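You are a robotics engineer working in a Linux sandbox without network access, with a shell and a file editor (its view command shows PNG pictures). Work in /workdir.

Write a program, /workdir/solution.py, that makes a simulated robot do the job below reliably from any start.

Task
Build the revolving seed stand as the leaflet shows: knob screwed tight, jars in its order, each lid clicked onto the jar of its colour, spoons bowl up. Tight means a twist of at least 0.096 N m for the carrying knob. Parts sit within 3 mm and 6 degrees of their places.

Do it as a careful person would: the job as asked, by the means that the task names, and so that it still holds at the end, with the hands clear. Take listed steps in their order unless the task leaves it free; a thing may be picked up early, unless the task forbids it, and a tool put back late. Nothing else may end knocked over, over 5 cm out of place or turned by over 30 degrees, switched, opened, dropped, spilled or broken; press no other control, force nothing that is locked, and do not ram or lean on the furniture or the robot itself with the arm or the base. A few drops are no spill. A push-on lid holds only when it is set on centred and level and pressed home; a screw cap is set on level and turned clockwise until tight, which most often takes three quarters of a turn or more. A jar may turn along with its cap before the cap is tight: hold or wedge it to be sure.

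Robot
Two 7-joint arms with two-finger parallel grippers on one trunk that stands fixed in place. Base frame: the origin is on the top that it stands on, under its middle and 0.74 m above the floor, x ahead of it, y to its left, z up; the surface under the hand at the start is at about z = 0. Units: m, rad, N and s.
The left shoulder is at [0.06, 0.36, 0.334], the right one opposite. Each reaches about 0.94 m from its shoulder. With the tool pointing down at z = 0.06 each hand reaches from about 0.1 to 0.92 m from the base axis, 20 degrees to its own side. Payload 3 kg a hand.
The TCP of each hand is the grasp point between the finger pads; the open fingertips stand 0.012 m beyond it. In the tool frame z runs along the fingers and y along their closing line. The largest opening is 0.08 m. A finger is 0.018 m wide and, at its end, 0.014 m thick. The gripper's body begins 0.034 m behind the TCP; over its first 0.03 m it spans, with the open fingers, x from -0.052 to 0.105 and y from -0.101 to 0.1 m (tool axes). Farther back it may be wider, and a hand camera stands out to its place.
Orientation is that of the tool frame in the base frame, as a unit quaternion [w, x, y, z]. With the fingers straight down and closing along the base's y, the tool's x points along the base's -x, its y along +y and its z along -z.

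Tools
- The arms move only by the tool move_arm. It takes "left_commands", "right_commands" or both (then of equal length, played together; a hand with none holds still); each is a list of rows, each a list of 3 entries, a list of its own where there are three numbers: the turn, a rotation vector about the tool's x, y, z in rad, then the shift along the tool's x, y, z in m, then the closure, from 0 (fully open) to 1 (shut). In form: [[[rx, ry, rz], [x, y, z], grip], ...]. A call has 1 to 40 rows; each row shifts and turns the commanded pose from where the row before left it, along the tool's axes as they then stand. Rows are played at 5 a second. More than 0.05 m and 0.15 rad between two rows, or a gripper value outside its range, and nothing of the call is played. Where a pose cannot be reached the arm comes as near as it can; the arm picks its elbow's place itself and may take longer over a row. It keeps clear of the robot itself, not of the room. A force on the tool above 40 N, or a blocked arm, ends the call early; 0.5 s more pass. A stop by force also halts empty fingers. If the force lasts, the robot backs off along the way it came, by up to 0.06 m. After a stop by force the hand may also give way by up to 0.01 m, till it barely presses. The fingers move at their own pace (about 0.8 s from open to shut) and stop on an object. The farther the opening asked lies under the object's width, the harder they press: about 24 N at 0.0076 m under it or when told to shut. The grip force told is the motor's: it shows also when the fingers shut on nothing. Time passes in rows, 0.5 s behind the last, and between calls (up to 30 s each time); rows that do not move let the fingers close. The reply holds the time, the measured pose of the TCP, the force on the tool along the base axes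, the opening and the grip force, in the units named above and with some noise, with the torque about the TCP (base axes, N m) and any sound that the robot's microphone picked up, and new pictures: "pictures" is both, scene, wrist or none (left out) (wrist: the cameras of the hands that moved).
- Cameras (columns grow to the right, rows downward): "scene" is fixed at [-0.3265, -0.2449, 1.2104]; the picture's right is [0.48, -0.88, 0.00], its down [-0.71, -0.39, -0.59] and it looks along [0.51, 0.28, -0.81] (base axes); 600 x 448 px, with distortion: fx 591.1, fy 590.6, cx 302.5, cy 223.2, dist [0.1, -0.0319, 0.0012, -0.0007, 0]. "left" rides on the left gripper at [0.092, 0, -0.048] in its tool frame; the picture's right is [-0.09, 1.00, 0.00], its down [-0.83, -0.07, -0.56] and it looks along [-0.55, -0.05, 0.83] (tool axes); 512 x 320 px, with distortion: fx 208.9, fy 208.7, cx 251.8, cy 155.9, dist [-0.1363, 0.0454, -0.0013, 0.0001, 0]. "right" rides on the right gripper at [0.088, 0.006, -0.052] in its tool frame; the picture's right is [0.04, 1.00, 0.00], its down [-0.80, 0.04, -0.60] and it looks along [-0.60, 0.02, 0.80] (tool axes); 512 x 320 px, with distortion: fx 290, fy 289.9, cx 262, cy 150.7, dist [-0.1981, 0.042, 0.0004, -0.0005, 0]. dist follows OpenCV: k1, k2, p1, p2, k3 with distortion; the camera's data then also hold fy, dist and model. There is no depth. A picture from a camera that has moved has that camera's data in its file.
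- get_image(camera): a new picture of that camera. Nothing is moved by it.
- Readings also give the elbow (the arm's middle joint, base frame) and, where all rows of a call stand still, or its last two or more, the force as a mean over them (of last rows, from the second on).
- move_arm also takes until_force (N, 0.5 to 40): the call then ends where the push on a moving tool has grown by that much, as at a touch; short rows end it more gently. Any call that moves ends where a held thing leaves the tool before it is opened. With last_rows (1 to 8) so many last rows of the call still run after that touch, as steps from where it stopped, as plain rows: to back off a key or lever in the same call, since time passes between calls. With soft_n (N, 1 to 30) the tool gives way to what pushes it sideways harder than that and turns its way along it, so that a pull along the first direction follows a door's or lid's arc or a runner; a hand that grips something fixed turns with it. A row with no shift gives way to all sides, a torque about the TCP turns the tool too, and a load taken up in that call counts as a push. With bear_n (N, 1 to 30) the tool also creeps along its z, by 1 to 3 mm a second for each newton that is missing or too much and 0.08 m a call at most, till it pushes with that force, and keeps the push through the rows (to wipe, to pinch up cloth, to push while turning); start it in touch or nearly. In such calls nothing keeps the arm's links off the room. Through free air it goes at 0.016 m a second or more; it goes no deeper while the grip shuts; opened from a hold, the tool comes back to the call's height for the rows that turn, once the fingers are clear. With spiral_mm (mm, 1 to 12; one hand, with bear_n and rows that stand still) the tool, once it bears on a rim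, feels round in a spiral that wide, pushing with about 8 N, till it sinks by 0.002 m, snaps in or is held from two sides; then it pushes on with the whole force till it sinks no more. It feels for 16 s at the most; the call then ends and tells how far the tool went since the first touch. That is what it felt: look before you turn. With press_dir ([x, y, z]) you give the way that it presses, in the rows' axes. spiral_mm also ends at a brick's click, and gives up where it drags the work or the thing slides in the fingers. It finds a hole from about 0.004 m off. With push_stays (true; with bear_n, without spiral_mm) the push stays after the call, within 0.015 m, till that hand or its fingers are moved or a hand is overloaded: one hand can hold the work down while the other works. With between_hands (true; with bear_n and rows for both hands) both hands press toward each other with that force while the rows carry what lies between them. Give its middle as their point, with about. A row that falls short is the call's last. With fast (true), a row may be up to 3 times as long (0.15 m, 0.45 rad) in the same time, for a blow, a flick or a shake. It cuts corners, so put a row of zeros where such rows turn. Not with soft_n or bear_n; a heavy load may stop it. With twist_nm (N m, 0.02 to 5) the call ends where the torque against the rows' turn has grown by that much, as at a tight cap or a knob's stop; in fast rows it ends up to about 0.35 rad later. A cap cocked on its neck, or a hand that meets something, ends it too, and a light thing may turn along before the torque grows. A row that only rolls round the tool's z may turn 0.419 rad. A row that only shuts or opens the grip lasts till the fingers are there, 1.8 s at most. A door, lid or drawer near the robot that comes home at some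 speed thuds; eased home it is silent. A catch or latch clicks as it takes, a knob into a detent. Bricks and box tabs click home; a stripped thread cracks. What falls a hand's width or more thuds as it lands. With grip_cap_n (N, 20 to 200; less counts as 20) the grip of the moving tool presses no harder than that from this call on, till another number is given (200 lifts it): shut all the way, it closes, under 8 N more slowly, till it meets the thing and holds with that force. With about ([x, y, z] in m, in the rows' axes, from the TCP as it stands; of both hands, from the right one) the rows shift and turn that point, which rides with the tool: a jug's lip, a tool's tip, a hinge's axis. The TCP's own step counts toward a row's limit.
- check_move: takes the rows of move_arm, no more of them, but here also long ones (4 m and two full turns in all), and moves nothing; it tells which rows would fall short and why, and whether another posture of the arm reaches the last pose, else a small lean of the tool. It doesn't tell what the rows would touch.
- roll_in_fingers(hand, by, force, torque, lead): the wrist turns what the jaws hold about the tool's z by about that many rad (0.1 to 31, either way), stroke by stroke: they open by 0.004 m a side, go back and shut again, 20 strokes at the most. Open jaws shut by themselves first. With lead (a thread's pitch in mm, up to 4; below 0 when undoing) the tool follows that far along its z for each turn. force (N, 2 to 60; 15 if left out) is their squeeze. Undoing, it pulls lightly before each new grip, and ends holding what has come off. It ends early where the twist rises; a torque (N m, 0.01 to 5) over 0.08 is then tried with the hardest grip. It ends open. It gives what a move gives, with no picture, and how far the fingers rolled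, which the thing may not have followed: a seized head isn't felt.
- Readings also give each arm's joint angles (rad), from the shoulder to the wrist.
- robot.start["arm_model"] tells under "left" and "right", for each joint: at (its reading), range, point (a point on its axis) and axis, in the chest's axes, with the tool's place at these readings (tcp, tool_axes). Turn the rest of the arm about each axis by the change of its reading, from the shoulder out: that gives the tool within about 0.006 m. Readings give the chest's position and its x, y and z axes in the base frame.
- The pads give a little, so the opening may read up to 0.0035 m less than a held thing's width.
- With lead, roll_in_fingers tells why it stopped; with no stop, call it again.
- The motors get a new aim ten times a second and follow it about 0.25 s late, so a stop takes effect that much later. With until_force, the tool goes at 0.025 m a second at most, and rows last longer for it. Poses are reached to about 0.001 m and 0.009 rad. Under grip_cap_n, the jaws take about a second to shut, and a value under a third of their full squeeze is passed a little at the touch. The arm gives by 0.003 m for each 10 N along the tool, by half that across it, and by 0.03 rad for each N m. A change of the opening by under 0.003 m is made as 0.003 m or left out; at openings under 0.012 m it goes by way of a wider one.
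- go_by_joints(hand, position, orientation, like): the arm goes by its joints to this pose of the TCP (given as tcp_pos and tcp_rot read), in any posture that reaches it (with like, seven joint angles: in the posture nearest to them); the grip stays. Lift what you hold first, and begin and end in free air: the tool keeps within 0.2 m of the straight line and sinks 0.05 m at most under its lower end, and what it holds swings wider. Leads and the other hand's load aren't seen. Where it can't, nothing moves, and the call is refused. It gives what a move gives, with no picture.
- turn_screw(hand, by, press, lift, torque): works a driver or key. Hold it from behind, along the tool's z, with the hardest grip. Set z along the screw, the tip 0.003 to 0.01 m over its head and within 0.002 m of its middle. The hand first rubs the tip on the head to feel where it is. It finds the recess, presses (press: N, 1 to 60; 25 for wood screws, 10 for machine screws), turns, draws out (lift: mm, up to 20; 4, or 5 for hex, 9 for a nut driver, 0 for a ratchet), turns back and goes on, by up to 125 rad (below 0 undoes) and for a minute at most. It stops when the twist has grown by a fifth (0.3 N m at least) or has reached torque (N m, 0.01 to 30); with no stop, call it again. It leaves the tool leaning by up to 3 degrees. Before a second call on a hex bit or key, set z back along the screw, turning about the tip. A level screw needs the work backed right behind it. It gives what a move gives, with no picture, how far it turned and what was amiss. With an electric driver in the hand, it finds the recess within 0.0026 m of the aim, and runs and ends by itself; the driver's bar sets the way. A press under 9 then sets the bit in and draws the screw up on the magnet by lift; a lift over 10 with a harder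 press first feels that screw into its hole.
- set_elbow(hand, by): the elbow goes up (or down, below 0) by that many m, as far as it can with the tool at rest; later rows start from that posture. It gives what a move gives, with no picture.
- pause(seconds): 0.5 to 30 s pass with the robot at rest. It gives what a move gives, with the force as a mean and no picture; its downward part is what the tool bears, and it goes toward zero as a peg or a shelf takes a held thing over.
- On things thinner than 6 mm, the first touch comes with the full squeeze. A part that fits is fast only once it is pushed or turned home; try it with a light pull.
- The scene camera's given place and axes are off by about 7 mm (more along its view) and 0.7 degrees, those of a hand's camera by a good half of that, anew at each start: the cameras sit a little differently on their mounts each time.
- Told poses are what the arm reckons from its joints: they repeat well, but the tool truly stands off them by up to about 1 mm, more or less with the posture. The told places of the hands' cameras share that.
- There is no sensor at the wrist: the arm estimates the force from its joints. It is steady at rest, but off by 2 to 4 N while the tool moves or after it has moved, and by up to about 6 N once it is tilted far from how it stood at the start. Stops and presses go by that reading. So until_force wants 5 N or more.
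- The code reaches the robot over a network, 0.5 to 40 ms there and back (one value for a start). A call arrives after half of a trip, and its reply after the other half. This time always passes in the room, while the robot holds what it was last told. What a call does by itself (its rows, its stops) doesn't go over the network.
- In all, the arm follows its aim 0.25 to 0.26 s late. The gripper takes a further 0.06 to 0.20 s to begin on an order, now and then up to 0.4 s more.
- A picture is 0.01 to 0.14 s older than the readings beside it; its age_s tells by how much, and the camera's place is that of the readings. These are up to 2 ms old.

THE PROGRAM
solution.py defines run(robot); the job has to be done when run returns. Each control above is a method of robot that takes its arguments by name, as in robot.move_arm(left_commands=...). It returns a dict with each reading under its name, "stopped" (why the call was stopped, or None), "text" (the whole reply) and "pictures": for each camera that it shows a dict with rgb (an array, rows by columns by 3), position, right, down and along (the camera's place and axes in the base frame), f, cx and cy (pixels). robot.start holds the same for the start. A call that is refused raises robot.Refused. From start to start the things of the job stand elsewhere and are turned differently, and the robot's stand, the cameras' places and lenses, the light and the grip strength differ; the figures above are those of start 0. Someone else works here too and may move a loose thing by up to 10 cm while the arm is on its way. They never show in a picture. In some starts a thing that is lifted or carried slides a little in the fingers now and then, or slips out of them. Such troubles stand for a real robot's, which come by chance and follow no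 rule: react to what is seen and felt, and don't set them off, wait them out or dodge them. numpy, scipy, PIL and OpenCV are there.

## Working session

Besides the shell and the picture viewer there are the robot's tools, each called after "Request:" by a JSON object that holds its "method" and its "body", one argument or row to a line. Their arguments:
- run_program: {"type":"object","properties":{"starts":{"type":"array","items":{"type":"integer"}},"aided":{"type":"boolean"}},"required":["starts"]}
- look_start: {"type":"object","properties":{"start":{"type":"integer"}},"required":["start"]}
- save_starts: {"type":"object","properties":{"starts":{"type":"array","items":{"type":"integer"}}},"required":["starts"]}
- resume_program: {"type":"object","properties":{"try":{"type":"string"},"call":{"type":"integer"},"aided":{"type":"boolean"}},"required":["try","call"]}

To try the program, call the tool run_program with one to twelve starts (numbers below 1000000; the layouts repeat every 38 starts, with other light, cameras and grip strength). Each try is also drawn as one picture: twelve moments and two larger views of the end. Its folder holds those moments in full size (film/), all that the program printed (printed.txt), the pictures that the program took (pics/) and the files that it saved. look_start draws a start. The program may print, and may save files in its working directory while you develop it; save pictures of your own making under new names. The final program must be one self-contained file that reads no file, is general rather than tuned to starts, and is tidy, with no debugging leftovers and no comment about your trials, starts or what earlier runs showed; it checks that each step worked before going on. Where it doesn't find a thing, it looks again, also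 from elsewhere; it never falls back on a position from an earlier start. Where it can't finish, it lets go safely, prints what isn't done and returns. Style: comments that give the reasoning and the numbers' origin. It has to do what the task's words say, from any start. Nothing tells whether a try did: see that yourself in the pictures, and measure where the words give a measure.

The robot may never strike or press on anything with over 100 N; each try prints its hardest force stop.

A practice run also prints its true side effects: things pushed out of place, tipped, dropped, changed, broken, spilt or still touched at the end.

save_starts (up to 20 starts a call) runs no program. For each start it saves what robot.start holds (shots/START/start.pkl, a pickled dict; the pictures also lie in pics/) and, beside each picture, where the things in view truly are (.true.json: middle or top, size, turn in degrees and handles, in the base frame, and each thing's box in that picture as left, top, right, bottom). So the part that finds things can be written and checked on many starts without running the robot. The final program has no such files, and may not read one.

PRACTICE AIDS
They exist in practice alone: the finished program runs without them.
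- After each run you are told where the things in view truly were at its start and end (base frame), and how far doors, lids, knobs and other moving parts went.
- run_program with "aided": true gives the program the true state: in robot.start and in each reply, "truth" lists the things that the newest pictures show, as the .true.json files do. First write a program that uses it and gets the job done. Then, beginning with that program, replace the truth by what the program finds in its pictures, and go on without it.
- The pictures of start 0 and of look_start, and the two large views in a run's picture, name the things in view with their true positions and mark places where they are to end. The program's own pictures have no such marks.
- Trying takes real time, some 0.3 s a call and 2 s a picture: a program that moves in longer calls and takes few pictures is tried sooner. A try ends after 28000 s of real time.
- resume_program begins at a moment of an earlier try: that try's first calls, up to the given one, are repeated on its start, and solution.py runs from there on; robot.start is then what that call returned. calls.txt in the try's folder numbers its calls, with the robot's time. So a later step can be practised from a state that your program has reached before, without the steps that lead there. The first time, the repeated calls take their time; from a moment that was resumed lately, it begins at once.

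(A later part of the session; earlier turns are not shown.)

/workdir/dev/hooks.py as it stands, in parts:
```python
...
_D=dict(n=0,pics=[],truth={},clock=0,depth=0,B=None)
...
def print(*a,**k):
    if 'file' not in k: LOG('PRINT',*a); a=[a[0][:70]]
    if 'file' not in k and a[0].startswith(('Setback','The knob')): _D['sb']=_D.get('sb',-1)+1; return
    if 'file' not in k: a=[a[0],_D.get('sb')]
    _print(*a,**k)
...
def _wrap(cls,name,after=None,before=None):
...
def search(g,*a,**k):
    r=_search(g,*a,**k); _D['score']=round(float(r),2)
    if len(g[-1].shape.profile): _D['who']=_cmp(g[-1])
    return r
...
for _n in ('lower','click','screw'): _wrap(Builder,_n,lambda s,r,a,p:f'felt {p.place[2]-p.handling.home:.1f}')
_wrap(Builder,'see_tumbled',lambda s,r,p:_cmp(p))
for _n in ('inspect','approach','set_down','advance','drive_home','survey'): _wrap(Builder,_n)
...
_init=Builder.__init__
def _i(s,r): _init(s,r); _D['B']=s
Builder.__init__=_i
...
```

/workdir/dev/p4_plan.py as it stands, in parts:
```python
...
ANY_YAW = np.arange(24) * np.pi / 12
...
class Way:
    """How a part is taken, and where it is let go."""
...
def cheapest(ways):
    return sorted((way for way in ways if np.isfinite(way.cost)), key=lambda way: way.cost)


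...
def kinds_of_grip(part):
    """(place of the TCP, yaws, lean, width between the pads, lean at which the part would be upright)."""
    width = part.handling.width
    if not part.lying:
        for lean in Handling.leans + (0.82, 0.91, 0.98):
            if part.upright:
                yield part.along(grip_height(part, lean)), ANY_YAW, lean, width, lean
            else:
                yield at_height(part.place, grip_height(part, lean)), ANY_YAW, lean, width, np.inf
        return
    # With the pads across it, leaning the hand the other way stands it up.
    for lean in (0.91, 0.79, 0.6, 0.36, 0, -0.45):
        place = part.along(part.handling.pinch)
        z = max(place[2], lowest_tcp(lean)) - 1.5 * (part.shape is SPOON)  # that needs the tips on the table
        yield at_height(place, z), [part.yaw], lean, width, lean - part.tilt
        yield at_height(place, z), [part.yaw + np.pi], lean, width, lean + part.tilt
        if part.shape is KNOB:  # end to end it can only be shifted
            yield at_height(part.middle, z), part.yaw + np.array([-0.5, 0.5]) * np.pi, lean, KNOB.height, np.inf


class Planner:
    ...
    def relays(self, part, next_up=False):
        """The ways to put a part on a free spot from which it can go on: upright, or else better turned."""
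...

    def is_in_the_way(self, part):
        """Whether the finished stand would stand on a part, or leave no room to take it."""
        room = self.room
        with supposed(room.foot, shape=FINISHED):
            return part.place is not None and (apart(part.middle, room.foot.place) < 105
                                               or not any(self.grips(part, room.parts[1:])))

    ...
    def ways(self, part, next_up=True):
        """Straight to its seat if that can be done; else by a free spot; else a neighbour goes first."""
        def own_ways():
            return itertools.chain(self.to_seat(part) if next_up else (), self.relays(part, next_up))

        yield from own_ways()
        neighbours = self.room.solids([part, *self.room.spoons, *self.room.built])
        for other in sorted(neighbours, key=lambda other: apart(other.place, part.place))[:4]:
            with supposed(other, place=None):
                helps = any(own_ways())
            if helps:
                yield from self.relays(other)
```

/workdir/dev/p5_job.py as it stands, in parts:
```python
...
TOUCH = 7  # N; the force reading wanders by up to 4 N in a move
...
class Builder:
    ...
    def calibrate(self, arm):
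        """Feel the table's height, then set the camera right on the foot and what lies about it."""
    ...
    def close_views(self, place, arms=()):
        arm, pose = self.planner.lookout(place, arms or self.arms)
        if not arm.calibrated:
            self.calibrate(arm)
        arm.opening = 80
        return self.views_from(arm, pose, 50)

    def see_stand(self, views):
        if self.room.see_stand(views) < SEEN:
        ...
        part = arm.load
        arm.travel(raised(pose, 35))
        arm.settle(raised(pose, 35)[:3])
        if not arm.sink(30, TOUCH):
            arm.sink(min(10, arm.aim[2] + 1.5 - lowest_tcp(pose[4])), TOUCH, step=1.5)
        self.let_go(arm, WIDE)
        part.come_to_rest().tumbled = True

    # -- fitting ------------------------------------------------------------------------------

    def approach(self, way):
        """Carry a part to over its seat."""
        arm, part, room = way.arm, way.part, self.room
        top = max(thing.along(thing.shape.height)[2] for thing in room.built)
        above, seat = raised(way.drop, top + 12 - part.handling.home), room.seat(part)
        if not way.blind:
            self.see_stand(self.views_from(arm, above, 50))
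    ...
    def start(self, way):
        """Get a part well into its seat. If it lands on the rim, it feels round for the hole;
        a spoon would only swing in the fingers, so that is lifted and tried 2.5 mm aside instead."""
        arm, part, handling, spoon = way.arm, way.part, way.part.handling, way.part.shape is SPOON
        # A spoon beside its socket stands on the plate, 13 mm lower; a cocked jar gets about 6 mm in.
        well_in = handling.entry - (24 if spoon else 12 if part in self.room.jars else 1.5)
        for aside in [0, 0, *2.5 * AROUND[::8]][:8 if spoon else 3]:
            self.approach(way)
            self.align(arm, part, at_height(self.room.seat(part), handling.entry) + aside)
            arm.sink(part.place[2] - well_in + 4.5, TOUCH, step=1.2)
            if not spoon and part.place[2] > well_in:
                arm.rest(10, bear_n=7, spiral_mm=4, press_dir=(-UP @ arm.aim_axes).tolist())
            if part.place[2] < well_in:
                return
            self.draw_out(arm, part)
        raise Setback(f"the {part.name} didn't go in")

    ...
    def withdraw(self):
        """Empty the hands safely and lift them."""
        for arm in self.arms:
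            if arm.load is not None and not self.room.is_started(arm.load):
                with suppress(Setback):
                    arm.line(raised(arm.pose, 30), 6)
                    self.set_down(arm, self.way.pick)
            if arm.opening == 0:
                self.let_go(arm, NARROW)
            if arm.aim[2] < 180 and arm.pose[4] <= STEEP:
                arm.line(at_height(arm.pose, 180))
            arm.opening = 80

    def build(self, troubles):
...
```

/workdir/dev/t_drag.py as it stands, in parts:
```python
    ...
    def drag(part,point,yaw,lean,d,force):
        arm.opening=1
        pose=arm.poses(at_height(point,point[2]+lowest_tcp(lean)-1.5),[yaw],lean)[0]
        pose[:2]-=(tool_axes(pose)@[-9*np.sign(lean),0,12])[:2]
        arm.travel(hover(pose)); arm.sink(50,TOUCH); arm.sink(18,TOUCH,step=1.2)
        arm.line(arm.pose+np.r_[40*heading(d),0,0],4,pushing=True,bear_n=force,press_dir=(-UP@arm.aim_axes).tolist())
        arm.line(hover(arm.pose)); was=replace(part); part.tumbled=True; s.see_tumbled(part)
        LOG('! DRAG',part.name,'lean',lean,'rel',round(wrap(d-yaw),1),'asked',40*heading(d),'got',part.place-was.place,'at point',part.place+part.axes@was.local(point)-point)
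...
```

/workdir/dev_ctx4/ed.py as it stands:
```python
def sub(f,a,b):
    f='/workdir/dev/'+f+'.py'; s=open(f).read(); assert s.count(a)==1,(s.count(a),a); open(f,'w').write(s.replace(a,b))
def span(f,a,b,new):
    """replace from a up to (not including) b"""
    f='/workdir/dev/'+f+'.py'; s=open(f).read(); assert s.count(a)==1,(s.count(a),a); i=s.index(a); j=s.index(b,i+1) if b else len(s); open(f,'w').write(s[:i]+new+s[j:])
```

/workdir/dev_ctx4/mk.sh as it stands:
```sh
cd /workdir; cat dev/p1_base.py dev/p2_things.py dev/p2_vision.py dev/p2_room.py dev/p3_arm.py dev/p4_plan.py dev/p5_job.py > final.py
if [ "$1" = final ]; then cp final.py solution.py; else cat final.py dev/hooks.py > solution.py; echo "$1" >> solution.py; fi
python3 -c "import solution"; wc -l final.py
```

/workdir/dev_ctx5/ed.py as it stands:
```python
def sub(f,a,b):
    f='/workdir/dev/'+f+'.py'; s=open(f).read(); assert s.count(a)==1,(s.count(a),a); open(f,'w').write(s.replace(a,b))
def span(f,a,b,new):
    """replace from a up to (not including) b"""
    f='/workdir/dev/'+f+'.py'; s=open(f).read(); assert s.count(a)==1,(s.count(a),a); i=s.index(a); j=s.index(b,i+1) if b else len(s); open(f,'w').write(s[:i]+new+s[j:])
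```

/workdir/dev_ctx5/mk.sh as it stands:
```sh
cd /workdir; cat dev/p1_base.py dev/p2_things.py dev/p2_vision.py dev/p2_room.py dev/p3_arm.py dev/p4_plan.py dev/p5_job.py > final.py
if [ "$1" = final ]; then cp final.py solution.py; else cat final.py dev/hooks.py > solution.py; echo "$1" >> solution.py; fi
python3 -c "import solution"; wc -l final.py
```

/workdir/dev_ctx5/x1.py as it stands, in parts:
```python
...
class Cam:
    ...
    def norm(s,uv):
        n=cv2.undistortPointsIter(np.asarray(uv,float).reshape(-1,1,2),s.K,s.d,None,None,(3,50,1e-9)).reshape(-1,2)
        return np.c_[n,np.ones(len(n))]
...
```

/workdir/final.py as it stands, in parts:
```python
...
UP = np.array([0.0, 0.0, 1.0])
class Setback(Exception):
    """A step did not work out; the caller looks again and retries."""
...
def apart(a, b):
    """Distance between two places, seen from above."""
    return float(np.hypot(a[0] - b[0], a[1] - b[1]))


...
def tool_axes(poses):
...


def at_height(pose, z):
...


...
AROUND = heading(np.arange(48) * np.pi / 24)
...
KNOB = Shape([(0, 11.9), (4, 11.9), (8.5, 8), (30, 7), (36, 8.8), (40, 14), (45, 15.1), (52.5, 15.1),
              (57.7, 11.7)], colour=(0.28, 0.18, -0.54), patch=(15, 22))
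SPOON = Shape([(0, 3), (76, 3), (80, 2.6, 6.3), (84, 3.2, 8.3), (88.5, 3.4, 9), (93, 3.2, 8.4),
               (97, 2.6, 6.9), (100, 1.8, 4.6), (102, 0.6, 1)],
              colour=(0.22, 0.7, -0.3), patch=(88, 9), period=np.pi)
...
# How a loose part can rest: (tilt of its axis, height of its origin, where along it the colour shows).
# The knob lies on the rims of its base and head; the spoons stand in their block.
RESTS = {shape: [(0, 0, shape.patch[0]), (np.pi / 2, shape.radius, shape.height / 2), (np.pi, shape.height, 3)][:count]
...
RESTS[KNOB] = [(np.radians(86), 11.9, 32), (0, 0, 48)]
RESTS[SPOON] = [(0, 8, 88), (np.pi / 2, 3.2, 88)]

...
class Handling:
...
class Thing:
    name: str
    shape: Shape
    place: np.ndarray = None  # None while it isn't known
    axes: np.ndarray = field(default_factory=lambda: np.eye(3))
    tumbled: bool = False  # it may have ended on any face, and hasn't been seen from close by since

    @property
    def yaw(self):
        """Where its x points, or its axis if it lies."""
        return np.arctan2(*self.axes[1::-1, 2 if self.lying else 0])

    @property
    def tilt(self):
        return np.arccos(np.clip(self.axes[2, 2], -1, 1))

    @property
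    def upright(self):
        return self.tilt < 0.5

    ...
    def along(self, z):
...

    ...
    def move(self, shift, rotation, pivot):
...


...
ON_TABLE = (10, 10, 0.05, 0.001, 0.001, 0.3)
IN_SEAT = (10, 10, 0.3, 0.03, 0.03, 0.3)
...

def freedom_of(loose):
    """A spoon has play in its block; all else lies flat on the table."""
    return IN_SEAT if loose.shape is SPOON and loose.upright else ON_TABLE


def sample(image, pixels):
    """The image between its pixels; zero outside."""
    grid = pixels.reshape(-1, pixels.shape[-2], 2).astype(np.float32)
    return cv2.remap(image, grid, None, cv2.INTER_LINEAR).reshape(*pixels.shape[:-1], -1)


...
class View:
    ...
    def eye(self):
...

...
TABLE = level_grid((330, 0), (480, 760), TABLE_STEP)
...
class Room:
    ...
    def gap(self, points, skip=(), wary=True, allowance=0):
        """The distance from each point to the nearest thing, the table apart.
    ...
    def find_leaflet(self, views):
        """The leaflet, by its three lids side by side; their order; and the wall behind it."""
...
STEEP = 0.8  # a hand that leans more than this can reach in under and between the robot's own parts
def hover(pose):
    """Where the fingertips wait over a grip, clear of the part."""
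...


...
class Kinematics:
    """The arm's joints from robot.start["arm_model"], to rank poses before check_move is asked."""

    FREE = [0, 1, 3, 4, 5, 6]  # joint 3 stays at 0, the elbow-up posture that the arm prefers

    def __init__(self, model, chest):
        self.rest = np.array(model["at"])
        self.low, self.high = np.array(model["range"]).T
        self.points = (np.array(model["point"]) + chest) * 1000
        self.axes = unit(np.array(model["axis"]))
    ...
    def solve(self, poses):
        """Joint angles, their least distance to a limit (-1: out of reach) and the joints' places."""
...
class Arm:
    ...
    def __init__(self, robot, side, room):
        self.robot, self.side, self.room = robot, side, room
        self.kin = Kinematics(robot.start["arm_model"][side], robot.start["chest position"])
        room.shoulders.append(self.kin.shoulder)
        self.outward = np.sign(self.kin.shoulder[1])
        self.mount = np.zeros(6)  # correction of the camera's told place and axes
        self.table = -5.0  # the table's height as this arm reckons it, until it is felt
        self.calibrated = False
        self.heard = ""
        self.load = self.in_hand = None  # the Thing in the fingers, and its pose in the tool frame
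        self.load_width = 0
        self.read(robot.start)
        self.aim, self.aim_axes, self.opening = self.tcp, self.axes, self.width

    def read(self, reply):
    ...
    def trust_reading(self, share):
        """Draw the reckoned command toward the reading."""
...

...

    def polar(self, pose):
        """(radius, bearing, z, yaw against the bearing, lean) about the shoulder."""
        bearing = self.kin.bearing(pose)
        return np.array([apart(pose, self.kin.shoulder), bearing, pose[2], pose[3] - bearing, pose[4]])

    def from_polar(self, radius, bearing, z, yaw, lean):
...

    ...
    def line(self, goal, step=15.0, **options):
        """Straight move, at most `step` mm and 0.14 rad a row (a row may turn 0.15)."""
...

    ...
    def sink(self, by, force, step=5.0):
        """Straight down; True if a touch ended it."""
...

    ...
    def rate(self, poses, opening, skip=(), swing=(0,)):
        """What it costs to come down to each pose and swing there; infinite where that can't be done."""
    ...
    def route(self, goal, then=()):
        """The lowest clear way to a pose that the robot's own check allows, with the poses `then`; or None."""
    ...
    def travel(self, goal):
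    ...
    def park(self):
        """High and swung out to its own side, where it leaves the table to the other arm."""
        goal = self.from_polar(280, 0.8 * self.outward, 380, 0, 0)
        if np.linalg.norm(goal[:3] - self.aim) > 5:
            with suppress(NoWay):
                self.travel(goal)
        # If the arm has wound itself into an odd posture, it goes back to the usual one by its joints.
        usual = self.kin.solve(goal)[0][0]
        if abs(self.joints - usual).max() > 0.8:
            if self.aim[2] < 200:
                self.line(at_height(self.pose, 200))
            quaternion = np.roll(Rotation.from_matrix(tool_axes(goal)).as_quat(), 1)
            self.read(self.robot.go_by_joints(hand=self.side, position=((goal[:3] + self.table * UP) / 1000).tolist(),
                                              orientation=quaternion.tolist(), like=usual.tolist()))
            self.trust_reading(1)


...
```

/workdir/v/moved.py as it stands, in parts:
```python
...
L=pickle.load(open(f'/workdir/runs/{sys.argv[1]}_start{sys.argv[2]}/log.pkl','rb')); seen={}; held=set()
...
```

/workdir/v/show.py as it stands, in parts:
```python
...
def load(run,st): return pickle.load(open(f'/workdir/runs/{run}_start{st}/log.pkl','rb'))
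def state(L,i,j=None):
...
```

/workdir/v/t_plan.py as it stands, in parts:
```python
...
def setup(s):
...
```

```bash
cd /workdir
cat > /tmp/e.py <<'E'
import sys; sys.path.insert(0,'/workdir/dev')
from ed import *
sub('p2_things','''# The knob lies on the rims of its base and head; the spoons stand in their block.''','''# The knob lies on the rims of its base and head. A spoon stands in its block, lies, or leans on something.''')
sub('p2_things','RESTS[SPOON] = [(0, 8, 88), (np.pi / 2, 3.2, 88)]','RESTS[SPOON] = [(0, 8, 88), (np.pi / 2, 3.2, 88), (1.25, 3, 88), (0.95, 3, 88), (0.6, 2, 88), (1.9, 36, 88)]')
span('p2_vision','def freedom_of','def sample','''def freedom_of(loose):
    """A spoon has play in its block and may lean on something; all else lies flat on the table."""
    return IN_SEAT if loose.shape is SPOON else ON_TABLE


''')
sub('p4_plan','''        if part.shape is KNOB:  # end to end it can only be shifted
            yield at_height(part.middle, z), part.yaw + np.array([-0.5, 0.5]) * np.pi, lean, KNOB.height, np.inf
''','''        if part.shape is not SPOON:  # end to end it can only be shifted
            yield at_height(part.middle, z), part.yaw + ANY_YAW[6::12], lean, part.shape.height, np.inf
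''')
sub('p4_plan','''    def is_in_the_way(''','''    def drags(self, part):
        """The ways to draw a flat part into the open, pressed under the shut fingertips."""
        if part.shape is SPOON and part.lying:
            spots = [part.along(z) + 3 * UP for z in (12, 50, 88)]
        elif part.shape.height < 13 and not part.lying:
            spots = at_height(part.place, part.shape.height) + 0.6 * part.shape.radius * AROUND[::8]
        else:
            return
        shifts, found = np.multiply.outer([45, 90], AROUND[::3]).reshape(-1, 3), []
        gaps = self.room.gap(np.multiply.outer(np.linspace(0, 1, 7), shifts)[:, :, None] + part.surface, [part])
        merits = gaps[-1].clip(0, 90).mean(-1) - 0.3 * np.linalg.norm(part.middle + shifts - TABLE.mean((0, 1)), axis=1)
        brushes = gaps.min((0, 2)) < min(gaps[0].min(), 4)
        for arm, lean, spot in itertools.product(self.arms, Handling.leans + (0.91, 1.05), spots):
            poses = arm.poses(spot, ANY_YAW, lean)
            poses[:, :3] -= tool_axes(poses) @ [-9 * np.sign(lean), 0, 12]  # the tips' lowest edge
            costs = arm.rate(poses, 0, [part])
            for pose, cost in zip(poses[np.isfinite(costs)], costs[np.isfinite(costs)]):
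                found.append(Way(cost, part, arm, pose, 0, np.inf))
        for way in cheapest(found)[:30]:
            ends = way.pick + np.c_[shifts, 0 * shifts[:, :2]]
            costs = sum(way.arm.rate(way.pick + share * (ends - way.pick), 0, [part]) for share in (0.3, 0.65, 1))
            costs = np.where(brushes, np.inf, costs - merits)
            if np.isfinite(costs.min()) and way.arm.route(hover(way.pick), [way.pick, ends[costs.argmin()]]):
                yield replace(way, drop=ends[costs.argmin()])

    def is_in_the_way(''')
sub('p4_plan','''"""Straight to its seat if that can be done; else by a free spot; else a neighbour goes first."""''','''"""Straight to its seat if that can be done; else by a free spot; else a neighbour goes first, or it is dragged."""''')
sub('p4_plan','''                yield from self.relays(other)
''','''                yield from self.relays(other)
        yield from self.drags(part)
''')
sub('p5_job','''    # -- fitting ---''','''    def drag(self, way):
        arm, part = way.arm, way.part
        arm.opening = 1
        arm.travel(hover(way.pick))
        if not arm.sink(arm.aim[2] - way.pick[2] - 8, TOUCH) and not arm.sink(20, TOUCH, step=1.2):
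            raise Setback(f"the fingers didn't meet the {part.name}")
        part.move(way.drop[:3] - way.pick[:3], np.eye(3), 0).tumbled = True
        arm.line(at_height(way.drop, arm.aim[2]), 4, pushing=True, bear_n=7, press_dir=arm.downward)
        arm.line(hover(arm.pose))

    # -- fitting ---''')
sub('p5_job','press_dir=(-UP @ arm.aim_axes).tolist())','press_dir=arm.downward)')
sub('p3_arm','''    def polar(self, pose):''','''    @property
    def downward(self):
        return (-UP @ self.aim_axes).tolist()

    def polar(self, pose):''')
sub('p5_job','''            self.calibrate(arm)
        # The dish and''','''            self.calibrate(arm)
        if not way.width:
            self.drag(way)
            return
        # The dish and''')
span('p3_arm','''        if abs(self.joints - usual).max() > 0.8:''','            quaternion =','''        if abs(self.joints - usual).max() > 0.8 or apart(goal, self.aim) > 20:
            with suppress(Setback):
                self.line(at_height(self.pose, max(self.aim[2], 200)))
''')
sub('p5_job','''            if arm.aim[2] < 180 and arm.pose[4] <= STEEP:
                arm.line(at_height(arm.pose, 180))
''','''            if arm.aim[2] < 180 and arm.pose[4] <= STEEP:
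                with suppress(Setback):
                    arm.line(at_height(arm.pose, 180))
''')
sub('hooks',"_wrap(Builder,'see_tumbled'","_wrap(Builder,'drag',None,lambda s,w:f'=== DRAG {w.part.name} {w.arm.side} {w.pick.round(1)} -> {w.drop.round(1)}')\n_wrap(Builder,'see_tumbled'")
sub('hooks',"def _i(s,r): _init(s,r); _D['B']=s","""STATE=None
def _i(s,r):
    if STATE: r.start={**STATE['start'],**r.start}
    _init(s,r); _D['B']=s; _D['arm']=s.arms[0]; rm=s.room
    if not STATE: return
    for t in rm.parts+[rm.leaflet,rm.wall,rm.block]:
        p,a=STATE['things'][t.name]; t.place=None if p is None else np.array(p); t.axes=np.array(a)
    rm.built=[t for t in rm.parts if t.name in STATE['built']]; s.clicked=list(rm.built); rm.clockwise=STATE['cw']; rm.spread=np.array(STATE['spread'])
    for a in s.arms:
        if a.side in STATE: a.mount=np.array(STATE[a.side][0]); a.table=STATE[a.side][1]; a.calibrated=True; a.read(r.start); a.trust_reading(1)""")
E
python3 /tmp/e.py; cat > v/state.py <<'E'
# state.py run start call -> STATE=... line for mk.sh (resume)
import pickle,sys,re,numpy as np
r,s,n=sys.argv[1:4]; L=pickle.load(open(f'/workdir/runs/{r}_start{s}/log.pkl','rb')); i=next((k for k,p in enumerate(L) if p['n']>int(n)),len(L)-1); p=L[i]
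st=pickle.load(open(f'/workdir/shots/{int(s)%38}/start.pkl','rb')); li=lambda a:None if a is None else np.round(a,5).tolist()
A=np.arange(48)*np.pi/24; P=np.array([v[0][:2] for q in L[:i+1] for k,v in q['things'].items() if v[0] is not None and k not in('leaflet','wall')])
S=dict(start={k:st[k] for k in('arm_model','chest position')},things={k:(li(a),li(b)) for k,(a,b) in p['things'].items()},built=p['built'],cw='True' in re.search('< find_leaflet.*',open(f'/workdir/runs/{r}_start{s}/log.txt').read())[0],spread=li((P@[np.cos(A),np.sin(A)]).max(0).clip(0)))
for q in L[:i+1]:
    if q['table']!=-5: S[q['hand']]=(li(q['mount']),float(q['table']))
print('STATE='+repr(S))
E
sh dev/mk.sh ""; cat > /tmp/a.py <<'E'
exec(open('/workdir/v/t_plan.py').read().split("if __name__")[0])
for s in (32,35,3):
    room,arms=setup(s); P=Planner(room,arms); room.built=[room.foot]
    for t in room.parts[1:9]: t.place=None
    for a in arms:
        g=a.from_polar(280,.8*a.outward,380,0,0); a.aim=g[:3]; a.aim_axes=tool_axes(g); a.joints=a.kin.solve(g)[0][0]
    lid=min([l for l in room.lids if l.place is not None],key=lambda l:l.place[0]); print(s,lid.place)
    for arm in arms:
      for lean in Handling.leans+(.91,1.05,1.2):
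        o=[]
        for spot in at_height(lid.place,12)+14*AROUND[::8]:
            poses=arm.poses(spot,np.arange(72)*np.pi/36,lean); poses[:,:3]-=tool_axes(poses)@[-9*np.sign(lean),0,12]; c=arm.rate(poses,0,[lid])
            o+=[(round(x,1),round(np.degrees(p[3]))) for x,p in zip(c.tolist(),poses) if np.isfinite(x)]
        if o: print('  ',arm.side,lean,len(o),min(o),sorted({y for _,y in o}))
    t=time.time(); w=next(P.drags(lid),None); print(w and (w.arm.side,w.pick,w.drop),time.time()-t)
E
OMP_NUM_THREADS=1 python3 /tmp/a.py
```

```text
1785 final.py
32 [-47. -82.   0.]
   left 0.72 12 (1.5, -55) [-90, -85, -80, -75, -70, -65, -60, -55, -50, -45]
   left -0.45 6 (2.7, -245) [-250, -245, -240, -235]
   left 0.91 3 (2.7, -45) [-45, -40]
   left 1.05 3 (4.1, -45) [-50, -45, -40]
('left', array([-32.45, -82.99,  26.96,  -1.05,   0.72]), array([  50.7 , -117.43,   26.96,   -1.05,    0.72])) 0.5418288707733154
35 [  39. -236.    0.]
   left 0 24 (2.2, -120) [-125, -120, -115, -110, -105, -100, -95, -90, -85, -80, -75, -70, -65]
   left 0.72 14 (1.9, -240) [-250, -245, -240, -235, -230, -225, 35, 40]
   left -0.45 39 (1.4, -125) [-135, -130, -125, -120, -115, -105, -95, -90, -70, -65, -60, -55]
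   left 0.91 5 (1.4, 40) [35, 40]
   left 1.05 8 (4.3, 30) [30, 35, 40]
   right 0.91 68 (3.5, 65) [35, 40, 45, 50, 55, 60, 65, 70, 75, 80, 85, 90, 95, 125]
   right 1.05 46 (6.1, 50) [30, 35, 40, 45, 50, 55, 60, 65, 70, 75]
('left', array([  44.55, -226.39,   26.72,   -2.09,   -0.45]), array([ 108.19, -162.75,   26.72,   -2.09,   -0.45])) 0.5413246154785156
3 [ 67. 235.   0.]
   left 0.91 91 (3.4, -80) [-105, -100, -95, -90, -85, -80, -75, -70, -65, -60, -55, -50, -45, -40, -35, -30, -25, -20]
   left 1.05 68 (6.0, -80) [-80, -75, -70, -65, -60, -55, -50, -45, -40, -35, -30, -25, -20]
   right 0 27 (1.8, 130) [70, 75, 80, 85, 90, 95, 100, 105, 110, 115, 120, 125, 130, 135]
   right 0.72 25 (1.1, -40) [-45, -40, -35, -30, -25, 230, 235, 240, 245]
   right -0.45 57 (1.4, 110) [55, 60, 65, 70, 90, 100, 105, 110, 115, 120, 125, 130, 135, 140, 145, 150]
   right 0.91 24 (1.4, -45) [-45, -40, -35, -30, -25, -20]
   right 1.05 28 (4.3, -45) [-45, -40, -35, -30, -25, -20]
('right', array([ 60.82, 222.08,  26.96,  -0.79,   0.72]), array([124.46, 158.44,  26.96,  -0.79,   0.72])) 0.5236728191375732
```

```bash
cd /workdir && ls && ls dev && cat dev/mk.sh && wc -l dev/p*.py
```

```text
dev
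dev_ctx4
dev_ctx5
final.py
pics
runs
shots
solution.py
start0
v
ed.py
hard.txt
hooks.py
mk.sh
p1_base.py
p2_room.py
p2_things.py
p2_vision.py
p3_arm.py
p4_plan.py
p5_job.py
t_drag.py
t_flip.py
t_probe.py
t_probe2.py
t_survey.py
x0.py
x1.py
cd /workdir; cat dev/p1_base.py dev/p2_things.py dev/p2_vision.py dev/p2_room.py dev/p3_arm.py dev/p4_plan.py dev/p5_job.py > final.py
if [ "$1" = final ]; then cp final.py solution.py; else cat final.py dev/hooks.py > solution.py; echo "$1" >> solution.py; fi
python3 -c "import solution"; wc -l final.py
   66 dev/p1_base.py
  231 dev/p2_room.py
  202 dev/p2_things.py
  260 dev/p2_vision.py
  345 dev/p3_arm.py
  265 dev/p4_plan.py
  416 dev/p5_job.py
 1785 total
```

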